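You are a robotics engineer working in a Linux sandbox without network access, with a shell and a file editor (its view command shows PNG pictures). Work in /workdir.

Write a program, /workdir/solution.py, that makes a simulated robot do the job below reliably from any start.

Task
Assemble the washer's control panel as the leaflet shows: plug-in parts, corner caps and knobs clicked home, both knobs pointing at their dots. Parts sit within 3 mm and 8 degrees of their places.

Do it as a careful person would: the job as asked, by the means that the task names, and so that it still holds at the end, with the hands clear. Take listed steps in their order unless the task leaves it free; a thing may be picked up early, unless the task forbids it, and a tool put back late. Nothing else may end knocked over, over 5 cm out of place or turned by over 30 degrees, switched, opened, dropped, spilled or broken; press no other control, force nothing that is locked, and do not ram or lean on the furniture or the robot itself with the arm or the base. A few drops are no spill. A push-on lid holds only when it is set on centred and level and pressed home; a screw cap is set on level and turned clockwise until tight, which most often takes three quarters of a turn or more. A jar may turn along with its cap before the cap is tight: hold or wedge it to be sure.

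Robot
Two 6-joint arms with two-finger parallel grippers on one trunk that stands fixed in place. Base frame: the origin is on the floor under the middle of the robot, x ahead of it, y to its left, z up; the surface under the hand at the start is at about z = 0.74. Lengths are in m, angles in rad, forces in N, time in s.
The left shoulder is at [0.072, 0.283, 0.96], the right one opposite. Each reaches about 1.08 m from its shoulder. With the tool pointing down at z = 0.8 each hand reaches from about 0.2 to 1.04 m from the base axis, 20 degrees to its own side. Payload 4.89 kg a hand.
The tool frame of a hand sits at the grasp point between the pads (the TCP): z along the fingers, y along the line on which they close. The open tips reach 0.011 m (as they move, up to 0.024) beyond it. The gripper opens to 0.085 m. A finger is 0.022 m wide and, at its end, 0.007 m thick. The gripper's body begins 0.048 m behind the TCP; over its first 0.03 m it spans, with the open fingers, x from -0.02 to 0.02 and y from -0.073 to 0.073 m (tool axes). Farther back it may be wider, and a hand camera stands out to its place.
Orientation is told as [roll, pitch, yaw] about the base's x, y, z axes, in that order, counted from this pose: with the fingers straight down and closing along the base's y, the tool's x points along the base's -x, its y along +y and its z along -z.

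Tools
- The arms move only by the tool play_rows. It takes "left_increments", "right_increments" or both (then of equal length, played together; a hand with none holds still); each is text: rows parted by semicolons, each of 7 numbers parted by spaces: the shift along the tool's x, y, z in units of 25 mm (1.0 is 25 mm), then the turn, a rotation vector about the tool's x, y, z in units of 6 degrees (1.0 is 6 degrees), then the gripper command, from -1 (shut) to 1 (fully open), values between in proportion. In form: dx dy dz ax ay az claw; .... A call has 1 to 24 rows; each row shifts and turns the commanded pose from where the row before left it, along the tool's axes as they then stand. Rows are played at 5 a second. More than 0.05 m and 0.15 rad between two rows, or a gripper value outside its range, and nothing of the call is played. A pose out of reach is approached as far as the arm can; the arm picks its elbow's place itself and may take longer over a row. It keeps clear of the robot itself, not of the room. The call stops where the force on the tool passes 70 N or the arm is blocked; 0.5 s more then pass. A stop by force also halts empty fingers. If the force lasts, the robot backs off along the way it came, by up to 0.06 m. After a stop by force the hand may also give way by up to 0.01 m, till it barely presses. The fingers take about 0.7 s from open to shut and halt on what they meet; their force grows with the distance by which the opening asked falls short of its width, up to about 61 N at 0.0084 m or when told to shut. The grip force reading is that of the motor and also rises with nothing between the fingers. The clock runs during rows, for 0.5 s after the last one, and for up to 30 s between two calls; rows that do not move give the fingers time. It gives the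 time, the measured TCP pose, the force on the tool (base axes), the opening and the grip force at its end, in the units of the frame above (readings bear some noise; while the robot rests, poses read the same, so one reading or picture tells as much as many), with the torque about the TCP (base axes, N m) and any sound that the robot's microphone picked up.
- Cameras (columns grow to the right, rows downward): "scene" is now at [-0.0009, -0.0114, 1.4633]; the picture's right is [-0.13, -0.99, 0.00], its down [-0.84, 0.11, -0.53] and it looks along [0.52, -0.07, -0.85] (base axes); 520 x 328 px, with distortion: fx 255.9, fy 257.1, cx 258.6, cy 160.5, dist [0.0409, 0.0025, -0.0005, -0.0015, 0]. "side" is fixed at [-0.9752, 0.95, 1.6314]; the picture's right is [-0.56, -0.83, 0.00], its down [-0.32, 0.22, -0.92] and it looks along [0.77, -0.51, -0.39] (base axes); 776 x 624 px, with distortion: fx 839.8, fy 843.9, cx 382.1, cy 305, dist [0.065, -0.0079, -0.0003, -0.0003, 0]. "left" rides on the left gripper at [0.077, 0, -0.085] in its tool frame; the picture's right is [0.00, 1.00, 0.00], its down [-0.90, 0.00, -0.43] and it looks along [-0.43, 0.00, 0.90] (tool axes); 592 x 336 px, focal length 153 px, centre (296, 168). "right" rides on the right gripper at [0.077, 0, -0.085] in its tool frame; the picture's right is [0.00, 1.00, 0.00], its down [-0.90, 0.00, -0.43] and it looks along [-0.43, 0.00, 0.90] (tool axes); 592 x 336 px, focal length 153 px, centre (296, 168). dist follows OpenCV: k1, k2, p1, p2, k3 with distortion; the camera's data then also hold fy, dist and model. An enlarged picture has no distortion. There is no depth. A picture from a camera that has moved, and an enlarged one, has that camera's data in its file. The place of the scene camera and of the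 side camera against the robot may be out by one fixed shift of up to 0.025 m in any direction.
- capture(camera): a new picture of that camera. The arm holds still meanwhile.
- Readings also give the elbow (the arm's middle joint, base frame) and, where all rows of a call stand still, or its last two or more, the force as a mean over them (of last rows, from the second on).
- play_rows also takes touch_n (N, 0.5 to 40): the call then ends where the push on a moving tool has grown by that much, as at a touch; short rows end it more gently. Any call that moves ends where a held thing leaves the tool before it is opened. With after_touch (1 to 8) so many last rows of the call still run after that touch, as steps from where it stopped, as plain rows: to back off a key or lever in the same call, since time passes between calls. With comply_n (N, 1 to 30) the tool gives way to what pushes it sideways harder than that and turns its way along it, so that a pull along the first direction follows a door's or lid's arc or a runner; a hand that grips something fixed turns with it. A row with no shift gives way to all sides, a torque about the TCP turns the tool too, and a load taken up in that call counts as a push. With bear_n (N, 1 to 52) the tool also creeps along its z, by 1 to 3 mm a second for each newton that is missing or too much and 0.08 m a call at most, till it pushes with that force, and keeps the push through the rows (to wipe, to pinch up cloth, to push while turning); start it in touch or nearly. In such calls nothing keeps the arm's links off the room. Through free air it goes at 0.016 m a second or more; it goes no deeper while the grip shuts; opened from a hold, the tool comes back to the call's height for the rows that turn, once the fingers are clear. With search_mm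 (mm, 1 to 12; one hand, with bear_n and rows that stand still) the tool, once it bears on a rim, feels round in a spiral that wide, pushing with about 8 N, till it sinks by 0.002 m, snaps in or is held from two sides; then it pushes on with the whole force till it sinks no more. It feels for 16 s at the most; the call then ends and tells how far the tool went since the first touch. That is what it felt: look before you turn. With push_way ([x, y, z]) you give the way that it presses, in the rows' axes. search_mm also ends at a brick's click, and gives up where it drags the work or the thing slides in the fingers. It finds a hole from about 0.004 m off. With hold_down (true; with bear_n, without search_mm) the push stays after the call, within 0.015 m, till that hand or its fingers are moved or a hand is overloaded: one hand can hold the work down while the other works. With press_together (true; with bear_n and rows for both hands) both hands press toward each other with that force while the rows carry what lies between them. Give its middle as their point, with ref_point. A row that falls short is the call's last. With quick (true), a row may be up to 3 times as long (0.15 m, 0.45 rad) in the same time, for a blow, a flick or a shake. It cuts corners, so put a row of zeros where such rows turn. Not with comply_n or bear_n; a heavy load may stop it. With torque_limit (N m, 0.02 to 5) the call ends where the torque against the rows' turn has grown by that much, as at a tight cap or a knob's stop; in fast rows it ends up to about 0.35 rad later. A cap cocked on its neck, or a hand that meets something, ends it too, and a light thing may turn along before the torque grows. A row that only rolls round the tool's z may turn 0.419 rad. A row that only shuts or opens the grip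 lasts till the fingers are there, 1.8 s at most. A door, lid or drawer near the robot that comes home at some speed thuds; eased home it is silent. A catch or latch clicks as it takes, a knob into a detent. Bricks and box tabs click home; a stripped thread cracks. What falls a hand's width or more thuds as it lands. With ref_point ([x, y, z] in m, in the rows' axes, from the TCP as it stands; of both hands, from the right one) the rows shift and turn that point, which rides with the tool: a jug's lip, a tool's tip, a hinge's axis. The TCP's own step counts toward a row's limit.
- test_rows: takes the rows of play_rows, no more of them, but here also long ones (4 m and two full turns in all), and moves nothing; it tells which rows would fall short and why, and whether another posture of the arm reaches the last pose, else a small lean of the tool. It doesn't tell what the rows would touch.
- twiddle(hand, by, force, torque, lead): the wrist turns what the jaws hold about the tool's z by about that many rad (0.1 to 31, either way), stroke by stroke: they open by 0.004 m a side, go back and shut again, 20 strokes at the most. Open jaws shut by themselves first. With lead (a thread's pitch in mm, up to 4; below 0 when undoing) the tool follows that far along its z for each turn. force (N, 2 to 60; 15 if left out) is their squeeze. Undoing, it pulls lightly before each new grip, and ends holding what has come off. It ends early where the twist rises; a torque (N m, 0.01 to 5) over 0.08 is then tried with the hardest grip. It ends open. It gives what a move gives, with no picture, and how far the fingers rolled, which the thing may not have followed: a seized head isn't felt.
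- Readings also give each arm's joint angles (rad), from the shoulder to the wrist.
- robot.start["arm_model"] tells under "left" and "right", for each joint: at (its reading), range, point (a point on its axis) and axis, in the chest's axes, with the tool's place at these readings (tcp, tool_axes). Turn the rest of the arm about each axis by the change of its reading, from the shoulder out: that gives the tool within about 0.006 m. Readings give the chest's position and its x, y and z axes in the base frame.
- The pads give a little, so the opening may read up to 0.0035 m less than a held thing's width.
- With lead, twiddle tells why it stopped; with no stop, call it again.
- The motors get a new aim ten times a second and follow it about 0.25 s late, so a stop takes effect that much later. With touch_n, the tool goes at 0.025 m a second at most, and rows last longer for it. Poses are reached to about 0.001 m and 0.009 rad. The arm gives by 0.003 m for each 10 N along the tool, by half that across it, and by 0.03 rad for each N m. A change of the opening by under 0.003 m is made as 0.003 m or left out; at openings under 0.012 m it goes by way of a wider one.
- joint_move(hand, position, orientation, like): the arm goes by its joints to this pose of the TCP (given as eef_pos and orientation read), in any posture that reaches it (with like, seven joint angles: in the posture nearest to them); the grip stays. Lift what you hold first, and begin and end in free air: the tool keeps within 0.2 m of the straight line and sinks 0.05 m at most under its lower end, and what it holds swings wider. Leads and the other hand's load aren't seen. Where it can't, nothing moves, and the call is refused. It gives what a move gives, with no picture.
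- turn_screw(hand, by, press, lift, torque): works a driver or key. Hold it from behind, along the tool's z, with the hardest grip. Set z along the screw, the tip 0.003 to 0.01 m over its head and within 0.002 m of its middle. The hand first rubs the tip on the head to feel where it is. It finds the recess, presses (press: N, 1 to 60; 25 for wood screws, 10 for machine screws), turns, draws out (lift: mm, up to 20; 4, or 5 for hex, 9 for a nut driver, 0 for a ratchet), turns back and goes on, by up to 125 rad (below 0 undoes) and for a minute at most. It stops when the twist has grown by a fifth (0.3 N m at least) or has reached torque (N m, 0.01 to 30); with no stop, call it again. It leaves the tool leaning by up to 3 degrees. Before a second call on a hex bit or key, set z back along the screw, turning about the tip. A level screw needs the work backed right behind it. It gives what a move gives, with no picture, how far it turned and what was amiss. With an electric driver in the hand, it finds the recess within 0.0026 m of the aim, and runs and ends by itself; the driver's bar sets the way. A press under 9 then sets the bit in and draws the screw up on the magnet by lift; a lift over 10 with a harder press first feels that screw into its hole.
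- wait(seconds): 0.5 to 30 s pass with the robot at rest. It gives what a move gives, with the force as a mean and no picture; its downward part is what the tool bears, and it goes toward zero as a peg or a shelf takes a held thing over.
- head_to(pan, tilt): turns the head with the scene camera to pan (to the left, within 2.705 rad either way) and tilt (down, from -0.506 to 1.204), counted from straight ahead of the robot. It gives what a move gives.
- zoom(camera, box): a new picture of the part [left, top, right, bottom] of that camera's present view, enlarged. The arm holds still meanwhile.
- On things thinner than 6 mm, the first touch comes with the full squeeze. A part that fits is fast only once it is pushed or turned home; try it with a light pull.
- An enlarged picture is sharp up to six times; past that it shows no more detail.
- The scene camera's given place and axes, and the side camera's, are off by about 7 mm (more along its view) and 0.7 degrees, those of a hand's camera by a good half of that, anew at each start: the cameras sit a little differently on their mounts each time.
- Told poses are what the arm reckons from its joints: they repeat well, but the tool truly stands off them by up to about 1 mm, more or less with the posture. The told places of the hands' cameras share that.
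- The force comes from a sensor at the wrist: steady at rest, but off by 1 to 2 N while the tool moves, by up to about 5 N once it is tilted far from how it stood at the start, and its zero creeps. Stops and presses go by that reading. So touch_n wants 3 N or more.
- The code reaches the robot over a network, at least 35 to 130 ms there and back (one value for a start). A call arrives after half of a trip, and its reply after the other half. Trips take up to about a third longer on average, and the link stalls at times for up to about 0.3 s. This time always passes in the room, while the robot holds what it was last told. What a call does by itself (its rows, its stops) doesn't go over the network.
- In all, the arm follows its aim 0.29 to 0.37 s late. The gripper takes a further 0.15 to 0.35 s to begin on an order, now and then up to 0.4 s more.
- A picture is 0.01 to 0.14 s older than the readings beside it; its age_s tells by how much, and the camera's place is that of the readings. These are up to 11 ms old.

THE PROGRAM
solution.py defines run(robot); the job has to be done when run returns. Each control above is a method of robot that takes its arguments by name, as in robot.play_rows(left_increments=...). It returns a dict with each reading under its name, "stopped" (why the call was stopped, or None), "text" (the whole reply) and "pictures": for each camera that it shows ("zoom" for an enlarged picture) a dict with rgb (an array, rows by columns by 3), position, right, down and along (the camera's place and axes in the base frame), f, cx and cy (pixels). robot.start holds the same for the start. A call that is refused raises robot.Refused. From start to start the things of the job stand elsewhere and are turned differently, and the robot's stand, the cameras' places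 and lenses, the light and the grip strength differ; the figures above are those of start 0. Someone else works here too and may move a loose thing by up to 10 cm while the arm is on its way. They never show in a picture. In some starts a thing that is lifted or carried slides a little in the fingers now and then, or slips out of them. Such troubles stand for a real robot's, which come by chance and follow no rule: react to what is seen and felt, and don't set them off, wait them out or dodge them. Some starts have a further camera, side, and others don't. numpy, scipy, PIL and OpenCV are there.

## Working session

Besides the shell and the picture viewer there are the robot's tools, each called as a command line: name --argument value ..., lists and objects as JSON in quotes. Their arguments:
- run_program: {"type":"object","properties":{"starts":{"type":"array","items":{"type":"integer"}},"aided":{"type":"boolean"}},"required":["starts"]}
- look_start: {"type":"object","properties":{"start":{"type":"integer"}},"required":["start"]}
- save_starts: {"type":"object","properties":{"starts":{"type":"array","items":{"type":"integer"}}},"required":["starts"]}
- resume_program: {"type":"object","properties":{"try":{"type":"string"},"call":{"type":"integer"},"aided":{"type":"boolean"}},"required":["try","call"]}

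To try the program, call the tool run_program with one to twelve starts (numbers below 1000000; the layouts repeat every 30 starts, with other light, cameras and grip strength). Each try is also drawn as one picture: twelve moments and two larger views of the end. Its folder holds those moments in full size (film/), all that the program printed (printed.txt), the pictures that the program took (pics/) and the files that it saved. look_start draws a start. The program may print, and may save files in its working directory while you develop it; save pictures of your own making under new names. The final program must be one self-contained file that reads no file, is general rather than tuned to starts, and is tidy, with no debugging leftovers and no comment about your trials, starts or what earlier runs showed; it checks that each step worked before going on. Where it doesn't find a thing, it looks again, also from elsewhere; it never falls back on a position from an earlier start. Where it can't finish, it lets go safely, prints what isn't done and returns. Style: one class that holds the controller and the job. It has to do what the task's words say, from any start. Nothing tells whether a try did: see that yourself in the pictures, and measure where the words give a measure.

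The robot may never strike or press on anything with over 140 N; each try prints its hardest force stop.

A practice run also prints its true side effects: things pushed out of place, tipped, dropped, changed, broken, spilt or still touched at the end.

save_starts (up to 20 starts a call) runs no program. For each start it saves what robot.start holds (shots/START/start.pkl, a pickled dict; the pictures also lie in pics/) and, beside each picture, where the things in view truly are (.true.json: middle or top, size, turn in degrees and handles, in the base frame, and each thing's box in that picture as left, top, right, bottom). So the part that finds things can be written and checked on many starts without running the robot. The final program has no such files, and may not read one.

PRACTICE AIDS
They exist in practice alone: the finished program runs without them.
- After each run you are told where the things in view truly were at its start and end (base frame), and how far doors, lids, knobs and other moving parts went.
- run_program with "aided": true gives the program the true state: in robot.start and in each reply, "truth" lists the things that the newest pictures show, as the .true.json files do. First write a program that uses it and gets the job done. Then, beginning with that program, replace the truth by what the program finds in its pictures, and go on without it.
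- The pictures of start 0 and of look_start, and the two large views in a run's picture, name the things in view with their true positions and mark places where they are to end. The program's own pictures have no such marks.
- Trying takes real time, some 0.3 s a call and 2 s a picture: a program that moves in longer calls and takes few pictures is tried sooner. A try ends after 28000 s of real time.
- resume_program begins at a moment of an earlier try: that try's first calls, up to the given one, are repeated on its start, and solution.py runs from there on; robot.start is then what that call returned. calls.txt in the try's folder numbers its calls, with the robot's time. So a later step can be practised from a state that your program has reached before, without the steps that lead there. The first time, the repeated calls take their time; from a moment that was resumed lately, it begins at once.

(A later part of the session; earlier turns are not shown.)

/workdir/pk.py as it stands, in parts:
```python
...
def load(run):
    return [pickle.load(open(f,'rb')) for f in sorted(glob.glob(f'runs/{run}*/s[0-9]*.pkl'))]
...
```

run_program --starts '[113,114,115,116,117,118,119,120,121,122,123,124]'

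```text
start 113: the program ran to its end; ended at 1338 s after 818 calls; force stops 0; side effects: none; picture: runs/035_start113/film.png
truly, at the start (base frame, m): control board middle [0.821, -0.059, 0.768], turned -89.0 degrees; power button middle [0.921, -0.146, 0.756], turned 56.0 degrees; programme button middle [0.829, -0.387, 0.756], turned -178.0 degrees; programme button middle [0.763, -0.388, 0.756], turned 138.0 degrees; programme button middle [0.813, -0.302, 0.756], turned -121.0 degrees; programme button middle [0.715, -0.416, 0.756], turned 176.0 degrees; start button middle [0.62, -0.35, 0.756], turned 100.0 degrees; panel fascia middle [0.667, -0.074, 0.75], turned -89.0 degrees; motor relay middle [0.655, 0.347, 0.748], turned -87.0 degrees; pump relay middle [0.893, 0.385, 0.748], turned -14.0 degrees; valve relay middle [0.946, 0.012, 0.748], turned 118.0 degrees; fuse carrier middle [0.863, 0.187, 0.745], turned 12.0 degrees; display module middle [0.597, 0.213, 0.752], turned -4.0 degrees; round buzzer middle [0.969, 0.131, 0.749], turned 71.0 degrees; corner cap middle [0.783, 0.118, 0.748], turned -44.0 degrees; corner cap middle [0.781, 0.218, 0.748], turned 42.0 degrees
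truly, at the end (base frame, m): control board middle [0.823, -0.059, 0.768], turned -89.0 degrees; power button middle [0.792, 0.03, 0.774], turned 86.0 degrees; programme button middle [0.792, -0.006, 0.774], turned -117.0 degrees; programme button middle [0.795, -0.114, 0.774], turned 139.0 degrees; programme button middle [0.793, -0.041, 0.774], turned -60.0 degrees; programme button middle [0.794, -0.078, 0.774], turned -123.0 degrees; start button middle [0.795, -0.15, 0.774], turned 131.0 degrees; panel fascia middle [0.824, -0.058, 0.79], turned -89.0 degrees; motor relay middle [0.846, 0.003, 0.763], turned -89.0 degrees; pump relay middle [0.849, -0.121, 0.763], turned -89.0 degrees; valve relay middle [0.815, 0.063, 0.763], turned 91.0 degrees; display module middle [0.851, -0.059, 0.768], turned -89.0 degrees; corner cap middle [0.782, 0.076, 0.792], turned 18.0 degrees; corner cap middle [0.858, 0.078, 0.792], turned 13.0 degrees; corner cap middle [0.788, -0.196, 0.792], turned -8.0 degrees; corner cap middle [0.864, -0.194, 0.792], turned -39.0 degrees
display: it slipped out of the fingers
The panel is assembled.

start 114: the program ran to its end; ended at 1179 s after 749 calls; force stops 0; side effects: none; picture: runs/035_start114/film.png
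truly, at the start (base frame, m): control board middle [0.562, 0.018, 0.768], turned 91.0 degrees; power button middle [0.334, -0.16, 0.756], turned 36.0 degrees; programme button middle [0.63, -0.222, 0.756], turned -6.0 degrees; programme button middle [0.653, -0.098, 0.756], turned 147.0 degrees; programme button middle [0.699, -0.292, 0.756], turned 32.0 degrees; programme button middle [0.385, -0.26, 0.756], turned -42.0 degrees; start button middle [0.653, -0.28, 0.756], turned 154.0 degrees; panel fascia middle [0.392, 0.048, 0.75], turned -76.0 degrees; motor relay middle [0.648, 0.314, 0.748], turned 163.0 degrees; pump relay middle [0.52, 0.349, 0.748], turned -17.0 degrees; valve relay middle [0.529, 0.42, 0.748], turned -14.0 degrees; fuse carrier middle [0.408, 0.336, 0.745], turned 67.0 degrees; display module middle [0.578, 0.307, 0.752], turned 136.0 degrees; round buzzer middle [0.605, 0.415, 0.749], turned -145.0 degrees; corner cap middle [0.425, 0.279, 0.748], turned 167.0 degrees; corner cap middle [0.495, 0.284, 0.748], turned -160.0 degrees
truly, at the end (base frame, m): control board middle [0.561, 0.018, 0.768], turned 91.0 degrees; power button middle [0.593, -0.071, 0.774], turned 38.0 degrees; programme button middle [0.592, -0.036, 0.774], turned 54.0 degrees; programme button middle [0.592, 0.0, 0.774], turned 177.0 degrees; programme button middle [0.59, 0.072, 0.774], turned 92.0 degrees; programme button middle [0.591, 0.037, 0.774], turned 17.0 degrees; start button middle [0.59, 0.108, 0.774], turned 35.0 degrees; panel fascia middle [0.561, 0.018, 0.79], turned 91.0 degrees; motor relay middle [0.538, -0.044, 0.763], turned -90.0 degrees; pump relay middle [0.537, 0.08, 0.763], turned -90.0 degrees; valve relay middle [0.569, -0.104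, 0.763], turned 90.0 degrees; fuse carrier middle [0.564, 0.098, 0.763], turned 91.0 degrees; display module middle [0.533, 0.018, 0.767], turned -90.0 degrees; round buzzer middle [0.566, 0.14, 0.762], turned -144.0 degrees; corner cap middle [0.522, 0.153, 0.792], turned 137.0 degrees; corner cap middle [0.525, -0.119, 0.792], turned 171.0 degrees
green button: it is no longer where it was
The panel is assembled.

start 115: the program ran to its end; ended at 1353 s after 879 calls; force stops 0; side effects: none; picture: runs/035_start115/film.png
truly, at the start (base frame, m): control board middle [0.515, -0.117, 0.768], turned -89.0 degrees; power button middle [0.562, -0.326, 0.756], turned -179.0 degrees; programme button middle [0.614, -0.113, 0.756], turned -34.0 degrees; programme button middle [0.516, -0.431, 0.756], turned 180.0 degrees; programme button middle [0.61, -0.243, 0.756], turned -28.0 degrees; programme button middle [0.492, -0.491, 0.756], turned 80.0 degrees; start button middle [0.419, -0.512, 0.756], turned -127.0 degrees; panel fascia middle [0.328, -0.357, 0.75], turned 88.0 degrees; motor relay middle [0.37, 0.243, 0.748], turned 152.0 degrees; pump relay middle [0.594, 0.161, 0.748], turned -101.0 degrees; valve relay middle [0.517, 0.214, 0.748], turned 15.0 degrees; fuse carrier middle [0.356, 0.148, 0.745], turned 122.0 degrees; display module middle [0.459, 0.076, 0.752], turned -27.0 degrees; round buzzer middle [0.428, -0.141, 0.749], turned -82.0 degrees; corner cap middle [0.354, -0.118, 0.748], turned 2.0 degrees; corner cap middle [0.41, 0.166, 0.748], turned -43.0 degrees
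truly, at the end (base frame, m): control board middle [0.516, -0.117, 0.768], turned -88.0 degrees; power button middle [0.483, -0.028, 0.774], turned -148.0 degrees; programme button middle [0.485, -0.1, 0.774], turned -33.0 degrees; programme button middle [0.485, -0.064, 0.774], turned -89.0 degrees; programme button middle [0.487, -0.172, 0.774], turned -27.0 degrees; programme button middle [0.486, -0.136, 0.774], turned 171.0 degrees; start button middle [0.488, -0.208, 0.774], turned -66.0 degrees; panel fascia middle [0.516, -0.117, 0.79], turned -88.0 degrees; motor relay middle [0.538, -0.055, 0.763], turned -89.0 degrees; pump relay middle [0.541, -0.179, 0.763], turned -89.0 degrees; valve relay middle [0.506, 0.005, 0.763], turned 91.0 degrees; fuse carrier middle [0.514, -0.197, 0.763], turned -89.0 degrees; display module middle [0.544, -0.117, 0.767], turned -88.0 degrees; round buzzer middle [0.513, -0.239, 0.762], turned -111.0 degrees; corner cap middle [0.481, -0.254, 0.792], turned -26.0 degrees; corner cap middle [0.55, 0.02, 0.792], turned -42.0 degrees
fuse: it slipped out of the fingers
display: it is no longer where it was
fascia: the fingers met something on their way down
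fascia: the fingers met something on their way down
fascia: the fingers met something on their way down
fascia: the fingers met something on their way down
fascia: the fingers met something on their way down
The panel is assembled.

start 116: the program ran to its end; ended at 1043 s after 717 calls; force stops 0; side effects: none; picture: runs/035_start116/film.png
truly, at the start (base frame, m): control board middle [0.501, -0.01, 0.768], turned -90.0 degrees; power button middle [0.447, -0.289, 0.756], turned -31.0 degrees; programme button middle [0.647, -0.247, 0.756], turned -45.0 degrees; programme button middle [0.524, -0.282, 0.756], turned 59.0 degrees; programme button middle [0.554, -0.405, 0.756], turned 87.0 degrees; programme button middle [0.579, -0.302, 0.756], turned 145.0 degrees; start button middle [0.459, -0.353, 0.756], turned -42.0 degrees; panel fascia middle [0.373, -0.028, 0.75], turned -92.0 degrees; motor relay middle [0.641, 0.074, 0.748], turned -51.0 degrees; pump relay middle [0.602, 0.249, 0.748], turned 177.0 degrees; valve relay middle [0.621, 0.159, 0.748], turned 10.0 degrees; fuse carrier middle [0.358, 0.184, 0.745], turned 126.0 degrees; display module middle [0.533, 0.19, 0.752], turned 178.0 degrees; round buzzer middle [0.543, 0.328, 0.749], turned -151.0 degrees; corner cap middle [0.454, 0.178, 0.748], turned 22.0 degrees; corner cap middle [0.497, 0.247, 0.748], turned 146.0 degrees
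truly, at the end (base frame, m): control board middle [0.502, -0.01, 0.768], turned -90.0 degrees; power button middle [0.472, 0.08, 0.774], turned -1.0 degrees; programme button middle [0.472, 0.045, 0.774], turned 15.0 degrees; programme button middle [0.472, -0.028, 0.774], turned 119.0 degrees; programme button middle [0.472, -0.064, 0.774], turned 88.0 degrees; programme button middle [0.472, 0.009, 0.774], turned -155.0 degrees; start button middle [0.472, -0.1, 0.774], turned -12.0 degrees; panel fascia middle [0.503, -0.009, 0.79], turned -90.0 degrees; motor relay middle [0.526, 0.052, 0.763], turned 90.0 degrees; pump relay middle [0.526, -0.072, 0.763], turned -90.0 degrees; valve relay middle [0.496, 0.112, 0.763], turned 90.0 degrees; display module middle [0.53, -0.01, 0.767], turned -90.0 degrees; round buzzer middle [0.496, -0.132, 0.762], turned -151.0 degrees; corner cap middle [0.464, -0.146, 0.792], turned 52.0 degrees; corner cap middle [0.54, 0.126, 0.792], turned 116.0 degrees; corner cap middle [0.54, -0.146, 0.792], turned -161.0 degrees
The panel is assembled.

start 117: the program ran to its end; ended at 1205 s after 768 calls; force stops 0; side effects: none; picture: runs/035_start117/film.png
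truly, at the start (base frame, m): control board middle [0.521, 0.018, 0.768], turned -105.0 degrees; power button middle [0.379, -0.309, 0.756], turned -129.0 degrees; programme button middle [0.424, -0.395, 0.756], turned 18.0 degrees; programme button middle [0.258, -0.264, 0.756], turned -15.0 degrees; programme button middle [0.392, -0.225, 0.756], turned -35.0 degrees; programme button middle [0.665, -0.408, 0.756], turned -43.0 degrees; start button middle [0.438, -0.185, 0.756], turned -2.0 degrees; panel fascia middle [0.3, -0.064, 0.75], turned -92.0 degrees; motor relay middle [0.565, 0.263, 0.748], turned -67.0 degrees; pump relay middle [0.478, 0.383, 0.748], turned 122.0 degrees; valve relay middle [0.242, 0.144, 0.748], turned 51.0 degrees; fuse carrier middle [0.344, 0.373, 0.745], turned 50.0 degrees; display module middle [0.494, 0.264, 0.752], turned 73.0 degrees; round buzzer middle [0.612, 0.331, 0.749], turned -55.0 degrees; corner cap middle [0.387, 0.113, 0.748], turned -68.0 degrees; corner cap middle [0.396, 0.291, 0.748], turned -27.0 degrees
truly, at the end (base frame, m): control board middle [0.521, 0.018, 0.768], turned -105.0 degrees; power button middle [0.515, 0.112, 0.774], turned -84.0 degrees; programme button middle [0.506, 0.077, 0.774], turned 91.0 degrees; programme button middle [0.479, -0.027, 0.774], turned 31.0 degrees; programme button middle [0.497, 0.043, 0.774], turned 10.0 degrees; programme button middle [0.488, 0.008, 0.774], turned 2.0 degrees; start button middle [0.47, -0.062, 0.774], turned 13.0 degrees; panel fascia middle [0.522, 0.018, 0.79], turned -105.0 degrees; motor relay middle [0.56, 0.072, 0.763], turned 76.0 degrees; pump relay middle [0.529, -0.048, 0.763], turned 76.0 degrees; fuse carrier middle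 [0.498, -0.059, 0.763], turned -104.0 degrees; display module middle [0.549, 0.011, 0.768], turned -105.0 degrees; round buzzer middle [0.485, -0.099, 0.762], turned -69.0 degrees; corner cap middle [0.451, -0.105, 0.792], turned -83.0 degrees; corner cap middle [0.592, 0.14, 0.792], turned -42.0 degrees; corner cap middle [0.519, 0.159, 0.792], turned 153.0 degrees
display: it slipped out of the fingers
The panel is assembled.

start 118: the program ran to its end; ended at 1155 s after 774 calls; force stops 0; side effects: none; picture: runs/035_start118/film.png
truly, at the start (base frame, m): control board middle [0.497, -0.055, 0.768], turned -90.0 degrees; power button middle [0.477, -0.34, 0.756], turned 157.0 degrees; programme button middle [0.448, -0.29, 0.756], turned -64.0 degrees; programme button middle [0.595, -0.009, 0.756], turned 119.0 degrees; programme button middle [0.669, -0.187, 0.756], turned -58.0 degrees; programme button middle [0.402, -0.256, 0.756], turned -109.0 degrees; start button middle [0.331, -0.299, 0.756], turned -30.0 degrees; panel fascia middle [0.345, -0.056, 0.75], turned -101.0 degrees; motor relay middle [0.584, 0.128, 0.748], turned 31.0 degrees; pump relay middle [0.629, 0.072, 0.748], turned -174.0 degrees; valve relay middle [0.648, 0.223, 0.748], turned -94.0 degrees; fuse carrier middle [0.645, 0.152, 0.745], turned -6.0 degrees; display module middle [0.543, 0.217, 0.752], turned 5.0 degrees; round buzzer middle [0.582, 0.054, 0.749], turned 140.0 degrees; corner cap middle [0.411, 0.137, 0.748], turned -163.0 degrees; corner cap middle [0.408, 0.202, 0.748], turned 5.0 degrees
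truly, at the end (base frame, m): control board middle [0.497, -0.055, 0.768], turned -90.0 degrees; power button middle [0.467, 0.035, 0.774], turned -173.0 degrees; programme button middle [0.467, -0.109, 0.774], turned -65.0 degrees; programme button middle [0.467, -0.001, 0.774], turned 89.0 degrees; programme button middle [0.467, -0.037, 0.774], turned 31.0 degrees; programme button middle [0.467, -0.073, 0.774], turned -48.0 degrees; start button middle [0.467, -0.145, 0.774], turned 0.0 degrees; panel fascia middle [0.497, -0.055, 0.79], turned -90.0 degrees; motor relay middle [0.521, 0.007, 0.763], turned -90.0 degrees; pump relay middle [0.521, -0.117, 0.763], turned 90.0 degrees; valve relay middle [0.491, 0.067, 0.763], turned -89.0 degrees; fuse carrier middle [0.493, -0.135, 0.763], turned 90.0 degrees; display module middle [0.525, -0.055, 0.767], turned -90.0 degrees; round buzzer middle [0.491, -0.177, 0.762], turned 141.0 degrees; corner cap middle [0.459, 0.081, 0.792], turned -163.0 degrees; corner cap middle [0.535, -0.191, 0.792], turned -25.0 degrees
blue relay: it is no longer where it was
The panel is assembled.

start 119: the program ran to its end; ended at 1142 s after 771 calls; force stops 0; side effects: none; picture: runs/035_start119/film.png
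truly, at the start (base frame, m): control board middle [0.62, -0.016, 0.768], turned -90.0 degrees; power button middle [0.528, -0.166, 0.756], turned -52.0 degrees; programme button middle [0.747, -0.382, 0.756], turned -175.0 degrees; programme button middle [0.65, -0.462, 0.756], turned 125.0 degrees; programme button middle [0.509, -0.355, 0.756], turned 4.0 degrees; programme button middle [0.686, -0.242, 0.756], turned 56.0 degrees; start button middle [0.599, -0.442, 0.756], turned -158.0 degrees; panel fascia middle [0.42, -0.048, 0.75], turned -92.0 degrees; motor relay middle [0.689, 0.379, 0.748], turned 133.0 degrees; pump relay middle [0.439, 0.294, 0.748], turned -30.0 degrees; valve relay middle [0.419, 0.212, 0.748], turned 162.0 degrees; fuse carrier middle [0.617, 0.292, 0.745], turned -145.0 degrees; display module middle [0.725, -0.071, 0.752], turned -23.0 degrees; round buzzer middle [0.702, 0.096, 0.749], turned -120.0 degrees; corner cap middle [0.668, 0.217, 0.748], turned 43.0 degrees; corner cap middle [0.73, 0.226, 0.748], turned 7.0 degrees
truly, at the end (base frame, m): control board middle [0.621, -0.014, 0.768], turned -90.0 degrees; power button middle [0.591, 0.076, 0.774], turned -22.0 degrees; programme button middle [0.591, 0.004, 0.774], turned -116.0 degrees; programme button middle [0.591, -0.068, 0.774], turned 155.0 degrees; programme button middle [0.592, 0.04, 0.774], turned 64.0 degrees; programme button middle [0.591, -0.032, 0.774], turned 115.0 degrees; start button middle [0.59, -0.104, 0.774], turned -99.0 degrees; panel fascia middle [0.621, -0.014, 0.79], turned -91.0 degrees; motor relay middle [0.646, 0.048, 0.763], turned 90.0 degrees; pump relay middle [0.645, -0.076, 0.763], turned -89.0 degrees; valve relay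 middle [0.616, 0.108, 0.763], turned -90.0 degrees; fuse carrier middle [0.617, -0.094, 0.763], turned -89.0 degrees; display module middle [0.649, -0.014, 0.767], turned 90.0 degrees; round buzzer middle [0.614, -0.136, 0.762], turned -90.0 degrees; corner cap middle [0.66, 0.122, 0.792], turned 42.0 degrees; corner cap middle [0.584, 0.122, 0.792], turned -23.0 degrees
display: it is no longer where it was
The panel is assembled.

start 120: the program ran to its end; ended at 1160 s after 755 calls; force stops 0; side effects: none; picture: runs/035_start120/film.png
truly, at the start (base frame, m): control board middle [0.504, -0.045, 0.768], turned -91.0 degrees; power button middle [0.594, -0.268, 0.756], turned -103.0 degrees; programme button middle [0.602, 0.034, 0.756], turned -78.0 degrees; programme button middle [0.578, -0.373, 0.756], turned -45.0 degrees; programme button middle [0.62, -0.2, 0.756], turned -17.0 degrees; programme button middle [0.527, -0.422, 0.756], turned 124.0 degrees; start button middle [0.427, -0.331, 0.756], turned -76.0 degrees; panel fascia middle [0.341, -0.045, 0.75], turned -95.0 degrees; motor relay middle [0.61, 0.086, 0.748], turned 37.0 degrees; pump relay middle [0.471, 0.145, 0.748], turned -48.0 degrees; valve relay middle [0.294, 0.195, 0.748], turned -111.0 degrees; fuse carrier middle [0.582, 0.283, 0.745], turned -140.0 degrees; display module middle [0.582, 0.216, 0.752], turned 115.0 degrees; round buzzer middle [0.673, 0.228, 0.749], turned -39.0 degrees; corner cap middle [0.651, 0.023, 0.748], turned 37.0 degrees; corner cap middle [0.495, 0.195, 0.748], turned 87.0 degrees
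truly, at the end (base frame, m): control board middle [0.504, -0.045, 0.768], turned -91.0 degrees; power button middle [0.476, 0.045, 0.774], turned -74.0 degrees; programme button middle [0.476, 0.009, 0.774], turned -49.0 degrees; programme button middle [0.474, -0.099, 0.774], turned -46.0 degrees; programme button middle [0.475, -0.027, 0.774], turned 42.0 degrees; programme button middle [0.474, -0.063, 0.774], turned -146.0 degrees; start button middle [0.473, -0.135, 0.774], turned -47.0 degrees; panel fascia middle [0.505, -0.046, 0.79], turned -91.0 degrees; motor relay middle [0.53, 0.016, 0.763], turned 89.0 degrees; pump relay middle [0.527, -0.108, 0.763], turned -91.0 degrees; fuse carrier middle [0.499, -0.125, 0.763], turned 89.0 degrees; display module middle [0.532, -0.046, 0.768], turned 89.0 degrees; round buzzer middle [0.496, -0.167, 0.762], turned -40.0 degrees; corner cap middle [0.545, 0.09, 0.792], turned 37.0 degrees; corner cap middle [0.464, -0.181, 0.792], turned 55.0 degrees; corner cap middle [0.469, 0.091, 0.792], turned -107.0 degrees
knob: it is no longer where it was
The panel is assembled.

start 121: the program ran to its end; ended at 1335 s after 853 calls; force stops 0; side effects: none; picture: runs/035_start121/film.png
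truly, at the start (base frame, m): control board middle [0.588, 0.069, 0.768], turned 71.0 degrees; power button middle [0.352, -0.154, 0.756], turned -144.0 degrees; programme button middle [0.455, 0.024, 0.756], turned -33.0 degrees; programme button middle [0.318, -0.099, 0.756], turned 77.0 degrees; programme button middle [0.547, -0.196, 0.756], turned 70.0 degrees; programme button middle [0.567, -0.266, 0.756], turned -178.0 degrees; start button middle [0.373, -0.32, 0.756], turned 146.0 degrees; panel fascia middle [0.37, 0.1, 0.75], turned -90.0 degrees; motor relay middle [0.348, 0.53, 0.748], turned 70.0 degrees; pump relay middle [0.641, 0.439, 0.748], turned -167.0 degrees; valve relay middle [0.609, 0.283, 0.748], turned 156.0 degrees; fuse carrier middle [0.49, 0.511, 0.745], turned -88.0 degrees; display module middle [0.463, 0.374, 0.752], turned 78.0 degrees; round buzzer middle [0.454, 0.284, 0.749], turned 146.0 degrees; corner cap middle [0.555, 0.258, 0.748], turned -40.0 degrees; corner cap middle [0.653, 0.271, 0.748], turned -165.0 degrees
truly, at the end (base frame, m): control board middle [0.59, 0.068, 0.768], turned 71.0 degrees; power button middle [0.59, -0.027, 0.774], turned -163.0 degrees; programme button middle [0.636, 0.109, 0.774], turned -103.0 degrees; programme button middle [0.601, 0.007, 0.774], turned 88.0 degrees; programme button middle [0.625, 0.075, 0.774], turned 111.0 degrees; programme button middle [0.613, 0.041, 0.774], turned -137.0 degrees; start button middle [0.648, 0.143, 0.774], turned 131.0 degrees; panel fascia middle [0.591, 0.068, 0.79], turned 71.0 degrees; motor relay middle [0.548, 0.017, 0.764], turned -110.0 degrees; pump relay middle [0.588, 0.134, 0.763], turned -110.0 degrees; valve relay middle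 [0.556, -0.049, 0.763], turned 71.0 degrees; fuse carrier middle [0.62, 0.142, 0.763], turned -109.0 degrees; display module middle [0.564, 0.078, 0.769], turned -108.0 degrees; round buzzer middle [0.636, 0.181, 0.762], turned 127.0 degrees; corner cap middle [0.582, -0.073, 0.792], turned -59.0 degrees; corner cap middle [0.599, 0.209, 0.792], turned 176.0 degrees
yellow relay: it slipped out of the fingers
orange relay: it slipped out of the fingers
The panel is assembled.

start 122: the program ran to its end; ended at 1187 s after 762 calls; force stops 0; side effects: none; picture: runs/035_start122/film.png
truly, at the start (base frame, m): control board middle [0.477, -0.133, 0.768], turned -77.0 degrees; power button middle [0.261, -0.358, 0.756], turned 114.0 degrees; programme button middle [0.357, -0.376, 0.756], turned -159.0 degrees; programme button middle [0.611, -0.149, 0.756], turned 107.0 degrees; programme button middle [0.544, -0.406, 0.756], turned 113.0 degrees; programme button middle [0.404, -0.337, 0.756], turned -127.0 degrees; start button middle [0.681, -0.388, 0.756], turned -1.0 degrees; panel fascia middle [0.301, -0.111, 0.75], turned -88.0 degrees; motor relay middle [0.627, -0.06, 0.748], turned -32.0 degrees; pump relay middle [0.288, 0.222, 0.748], turned -179.0 degrees; valve relay middle [0.58, 0.095, 0.748], turned 12.0 degrees; fuse carrier middle [0.373, 0.276, 0.745], turned 26.0 degrees; display module middle [0.513, 0.133, 0.752], turned 95.0 degrees; round buzzer middle [0.652, 0.202, 0.749], turned -12.0 degrees; corner cap middle [0.463, 0.111, 0.748], turned -116.0 degrees; corner cap middle [0.337, 0.151, 0.748], turned 89.0 degrees
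truly, at the end (base frame, m): control board middle [0.476, -0.134, 0.768], turned -78.0 degrees; power button middle [0.428, -0.052, 0.774], turned 172.0 degrees; programme button middle [0.45, -0.157, 0.774], turned -58.0 degrees; programme button middle [0.443, -0.122, 0.774], turned 120.0 degrees; programme button middle [0.457, -0.192, 0.774], turned 113.0 degrees; programme button middle [0.435, -0.087, 0.774], turned -56.0 degrees; start button middle [0.465, -0.228, 0.774], turned 40.0 degrees; panel fascia middle [0.475, -0.134, 0.79], turned -78.0 degrees; motor relay middle [0.486, -0.068, 0.763], turned -78.0 degrees; valve relay middle [0.445, -0.016, 0.763], turned -78.0 degrees; fuse carrier middle [0.488, -0.213, 0.763], turned 101.0 degrees; display module middle [0.503, -0.128, 0.769], turned -78.0 degrees; round buzzer middle [0.495, -0.254, 0.762], turned 0.0 degrees; corner cap middle [0.485, 0.007, 0.792], turned -90.0 degrees; corner cap middle [0.467, -0.275, 0.792], turned 71.0 degrees; corner cap middle [0.541, -0.259, 0.792], turned 32.0 degrees
The panel is assembled.

start 123: the program ran to its end; ended at 1141 s after 736 calls; force stops 0; side effects: none; picture: runs/035_start123/film.png
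truly, at the start (base frame, m): control board middle [0.57, 0.0, 0.768], turned -90.0 degrees; power button middle [0.678, -0.199, 0.756], turned -84.0 degrees; programme button middle [0.435, -0.263, 0.756], turned -154.0 degrees; programme button middle [0.656, -0.077, 0.756], turned -91.0 degrees; programme button middle [0.59, -0.386, 0.756], turned -175.0 degrees; programme button middle [0.412, -0.2, 0.756], turned -74.0 degrees; start button middle [0.536, -0.42, 0.756], turned 147.0 degrees; panel fascia middle [0.424, 0.029, 0.75], turned -97.0 degrees; motor relay middle [0.743, 0.348, 0.748], turned -4.0 degrees; pump relay middle [0.676, -0.036, 0.748], turned -87.0 degrees; valve relay middle [0.574, 0.389, 0.748], turned -129.0 degrees; fuse carrier middle [0.528, 0.321, 0.745], turned -13.0 degrees; display module middle [0.56, 0.248, 0.752], turned 20.0 degrees; round buzzer middle [0.54, 0.178, 0.749], turned 93.0 degrees; corner cap middle [0.651, 0.169, 0.748], turned -117.0 degrees; corner cap middle [0.397, 0.243, 0.748], turned -123.0 degrees
truly, at the end (base frame, m): control board middle [0.57, 0.0, 0.768], turned -90.0 degrees; power button middle [0.541, 0.089, 0.774], turned -54.0 degrees; programme button middle [0.54, 0.054, 0.774], turned -95.0 degrees; programme button middle [0.54, -0.018, 0.774], turned -61.0 degrees; programme button middle [0.54, -0.055, 0.774], turned -175.0 degrees; programme button middle [0.54, 0.018, 0.774], turned -14.0 degrees; start button middle [0.54, -0.091, 0.774], turned -154.0 degrees; panel fascia middle [0.571, 0.0, 0.79], turned -90.0 degrees; motor relay middle [0.594, 0.061, 0.763], turned -90.0 degrees; pump relay middle [0.594, -0.063, 0.763], turned -90.0 degrees; valve relay middle [0.565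, 0.121, 0.763], turned 90.0 degrees; fuse carrier middle [0.566, -0.081, 0.763], turned -89.0 degrees; display module middle [0.598, -0.001, 0.768], turned 90.0 degrees; round buzzer middle [0.564, -0.122, 0.762], turned 33.0 degrees; corner cap middle [0.607, -0.137, 0.792], turned -147.0 degrees; corner cap middle [0.533, 0.136, 0.792], turned -153.0 degrees
The panel is assembled.

start 124: the program ran to its end; ended at 1376 s after 855 calls; force stops 0; side effects: none; picture: runs/035_start124/film.png
truly, at the start (base frame, m): control board middle [0.456, -0.079, 0.768], turned -94.0 degrees; power button middle [0.431, -0.355, 0.756], turned 175.0 degrees; programme button middle [0.689, -0.326, 0.756], turned -103.0 degrees; programme button middle [0.642, -0.303, 0.756], turned -19.0 degrees; programme button middle [0.498, -0.27, 0.756], turned -59.0 degrees; programme button middle [0.296, -0.331, 0.756], turned -177.0 degrees; start button middle [0.432, -0.442, 0.756], turned -49.0 degrees; panel fascia middle [0.289, -0.135, 0.75], turned -82.0 degrees; motor relay middle [0.519, 0.187, 0.748], turned -48.0 degrees; pump relay middle [0.578, 0.092, 0.748], turned 120.0 degrees; valve relay middle [0.519, 0.105, 0.748], turned 23.0 degrees; fuse carrier middle [0.603, -0.012, 0.745], turned -82.0 degrees; display module middle [0.665, 0.286, 0.752], turned 23.0 degrees; round buzzer middle [0.266, 0.281, 0.749], turned 134.0 degrees; corner cap middle [0.363, 0.054, 0.748], turned 120.0 degrees; corner cap middle [0.371, 0.184, 0.748], turned 71.0 degrees
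truly, at the end (base frame, m): control board middle [0.457, -0.079, 0.768], turned -94.0 degrees; power button middle [0.434, 0.013, 0.774], turned -160.0 degrees; programme button middle [0.428, -0.058, 0.774], turned -47.0 degrees; programme button middle [0.431, -0.023, 0.774], turned 36.0 degrees; programme button middle [0.426, -0.095, 0.774], turned 25.0 degrees; programme button middle [0.423, -0.131, 0.774], turned 179.0 degrees; start button middle [0.42, -0.167, 0.774], turned 7.0 degrees; panel fascia middle [0.457, -0.079, 0.79], turned -94.0 degrees; motor relay middle [0.485, -0.019, 0.764], turned -94.0 degrees; pump relay middle [0.476, -0.142, 0.763], turned -95.0 degrees; valve relay middle [0.46, 0.043, 0.763], turned 86.0 degrees; fuse carrier middle [0.447, -0.158, 0.763], turned -94.0 degrees; display module middle [0.485, -0.081, 0.768], turned -94.0 degrees; corner cap middle [0.429, 0.06, 0.792], turned 116.0 degrees; corner cap middle [0.409, -0.212, 0.792], turned 37.0 degrees; corner cap middle [0.485, -0.217, 0.792], turned -160.0 degrees
orange relay: it slipped out of the fingers
The panel is assembled.
```

```bash
cd /workdir && ls runs/035_start113 runs/035_start113/film; ls runs/035_start113/pics | tail -8; ls runs/035_start113/pics | wc -l
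```

```text
runs/035_start113:
calls.txt
film
film.png
pics
printed.txt
solution.py

runs/035_start113/film:
00_0s.png
01_42s.png
02_98s.png
03_140s.png
04_205s.png
05_321s.png
06_447s.png
07_700s.png
08_821s.png
09_961s.png
10_1186s.png
11_1338s.png
859_zoom.json
859_zoom.png
864_zoom.json
864_zoom.png
874_zoom.json
874_zoom.png
876_zoom.json
876_zoom.png
580
```

View /workdir/runs/035_start115/film.png

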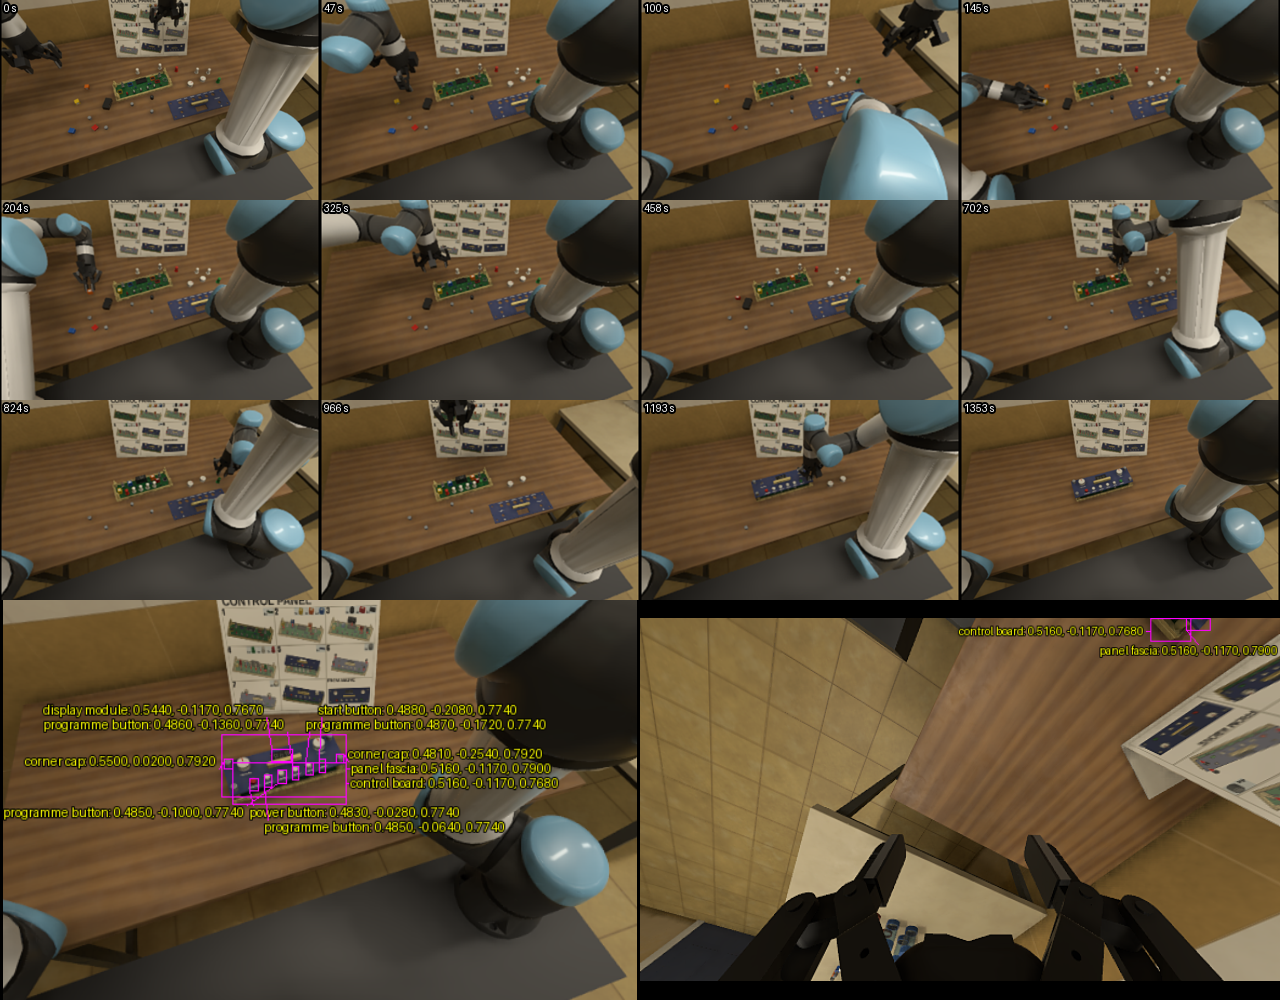

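```bash
cd /workdir; cat runs/035_start113/pics/876_zoom.json | head -c 700; echo; cat > endcheck.py <<'E'
import sys, glob, json, numpy as np, cv2
from scipy import ndimage
run=sys.argv[1]; tiles=[]
def cam(f):
    j=json.load(open(f)); return j, cv2.imread(f.replace('.json','.png'))
def onplane(j,uv,z):
    d=np.array(j['along'])+np.outer((uv[:,0]+.5-j['cx'])/j['f'],j['right'])+np.outer((uv[:,1]+.5-j['cy'])/j['f'],j['down'])
    p=np.array(j['position']); return (p+d*((z-p[2])/d[:,2])[:,None])[:,:2]
for folder in sorted(glob.glob(f'runs/{run}_start*')):
    fs=sorted(glob.glob(folder+'/pics/*_zoom.json'),key=lambda f:int(f.split('/')[-1].split('_')[0]))[-3:]
    out=[]; best=None
    for f in fs:
        j,im=cam(f); b,g,r=[im[...,i].astype(float) for i in range(3)]
        navy=(b>r+12)&(b>g+8)
        if navy.sum()<2000: continue
        pts=onplane(j,np.argwhere(ndimage.binary_opening(navy,iterations=2))[:,::-1].astype(float),0.784)
        white=(np.minimum(np.minimum(r,g),b)>0.62*np.percentile(np.minimum(np.minimum(r,g),b),99.5))&(np.abs(r-b)<0.33*r)
        filled=ndimage.binary_opening(ndimage.binary_fill_holes(ndimage.binary_closing(white,iterations=4)),iterations=5)
        lab,n=ndimage.label(filled); knobs=[]
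        for k in range(1,n+1):
            m=lab==k; P=onplane(j,np.argwhere(m)[:,::-1].astype(float),0.8022)
            size=np.ptp(P,axis=0)
            red=m&(r>1.35*g)&(r>1.35*b)
            if size.min()<0.024 or size.max()>0.042 or red.sum()<25: continue
            l2,n2=ndimage.label(red); red=l2==np.argmax(np.bincount(l2.ravel())[1:])+1
            Q=onplane(j,np.argwhere(red)[:,::-1].astype(float),0.8022)
            ax=np.linalg.svd(Q-Q.mean(0),full_matrices=False)[2][0]; ax*=np.sign(ax@(Q.mean(0)-P.mean(0)))
            knobs.append((P.mean(0),ax))
        # the fascia's long edge direction from its own outline
        ang=np.radians(cv2.minAreaRect(np.float32(pts))[2])
        for c,ax in knobs:
            a=np.degrees(np.arctan2(ax[1],ax[0])); out.append((round(c[1],2),round(a,1)))
        if best is None or len(knobs)>best[0] or (len(knobs)==best[0] and f==fs[1]): best=(len(knobs),im)
    print(folder[-3:],sorted(out))
    im=cv2.resize(cam(fs[1])[1],(592,336)); cv2.putText(im,folder[-3:],(5,20),0,0.7,(0,255,255),2); tiles.append(im)
while len(tiles)%3: tiles.append(tiles[0]*0)
cv2.imwrite('v/a.png',np.vstack([np.hstack(tiles[i:i+3]) for i in range(0,len(tiles),3)]))
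E
python3 endcheck.py 035
```

```text
{"position": [0.7139, -0.0561, 1.0231], "right": [-0.0022, 1.0, -0.0033], "down": [0.9027, 0.0034, 0.4301], "along": [0.4301, -0.0021, -0.9027], "f": 414.6, "cx": 302.1, "cy": 176.4, "age_s": 0.034}
113 [(np.float64(-0.16), np.float64(1.4)), (np.float64(-0.16), np.float64(1.6)), (np.float64(0.04), np.float64(2.0))]
114 [(np.float64(-0.09), np.float64(-179.2)), (np.float64(-0.08), np.float64(-178.4)), (np.float64(-0.08), np.float64(-178.0)), (np.float64(0.1), np.float64(-179.7)), (np.float64(0.11), np.float64(-179.1)), (np.float64(0.11), np.float64(179.4))]
115 [(np.float64(-0.21), np.float64(1.3)), (np.float64(-0.21), np.float64(1.7)), (np.float64(-0.21), np.float64(1.9)), (np.float64(-0.01), np.float64(-0.4)), (np.float64(-0.01), np.float64(2.2)), (np.float64(-0.01), np.float64(2.7))]
116 [(np.float64(-0.11), np.float64(-1.3)), (np.float64(-0.11), np.float64(-1.2)), (np.float64(-0.11), np.float64(-0.0)), (np.float64(0.09), np.float64(-0.1)), (np.float64(0.09), np.float64(0.2)), (np.float64(0.09), np.float64(0.7))]
117 [(np.float64(-0.08), np.float64(-14.8)), (np.float64(-0.08), np.float64(-14.0)), (np.float64(-0.08), np.float64(-13.4)), (np.float64(0.11), np.float64(-14.2)), (np.float64(0.11), np.float64(-13.2)), (np.float64(0.11), np.float64(-13.0))]
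118 [(np.float64(-0.16), np.float64(0.9)), (np.float64(-0.15), np.float64(-0.9)), (np.float64(-0.15), np.float64(-0.3)), (np.float64(0.04), np.float64(-1.0)), (np.float64(0.04), np.float64(0.2)), (np.float64(0.04), np.float64(1.0))]
119 [(np.float64(-0.12), np.float64(-1.0)), (np.float64(-0.11), np.float64(-0.5)), (np.float64(-0.11), np.float64(0.1)), (np.float64(0.09), np.float64(-1.2)), (np.float64(0.09), np.float64(-0.5)), (np.float64(0.09), np.float64(-0.4))]
120 [(np.float64(-0.15), np.float64(1.2)), (np.float64(-0.14), np.float64(-0.4)), (np.float64(-0.14), np.float64(-0.4)), (np.float64(0.05), np.float64(-2.1)), (np.float64(0.05), np.float64(-1.3)), (np.float64(0.05), np.float64(-1.1))]
121 [(np.float64(-0.02), np.float64(162.3)), (np.float64(-0.01), np.float64(161.9)), (np.float64(0.17), np.float64(162.1)), (np.float64(0.17), np.float64(162.3)), (np.float64(0.17), np.float64(162.5))]
122 [(np.float64(-0.22), np.float64(13.4)), (np.float64(-0.22), np.float64(13.5)), (np.float64(-0.22), np.float64(14.4)), (np.float64(-0.03), np.float64(11.0)), (np.float64(-0.03), np.float64(11.3)), (np.float64(-0.03), np.float64(12.5))]
123 [(np.float64(-0.1), np.float64(-1.3)), (np.float64(-0.09), np.float64(-1.2)), (np.float64(-0.09), np.float64(-0.2)), (np.float64(0.09), np.float64(-0.6)), (np.float64(0.1), np.float64(-0.9)), (np.float64(0.1), np.float64(-0.7))]
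124 [(np.float64(-0.18), np.float64(-4.6)), (np.float64(-0.18), np.float64(-4.4)), (np.float64(-0.18), np.float64(-4.0)), (np.float64(0.02), np.float64(-5.9)), (np.float64(0.02), np.float64(-4.2)), (np.float64(0.02), np.float64(-2.4))]
```

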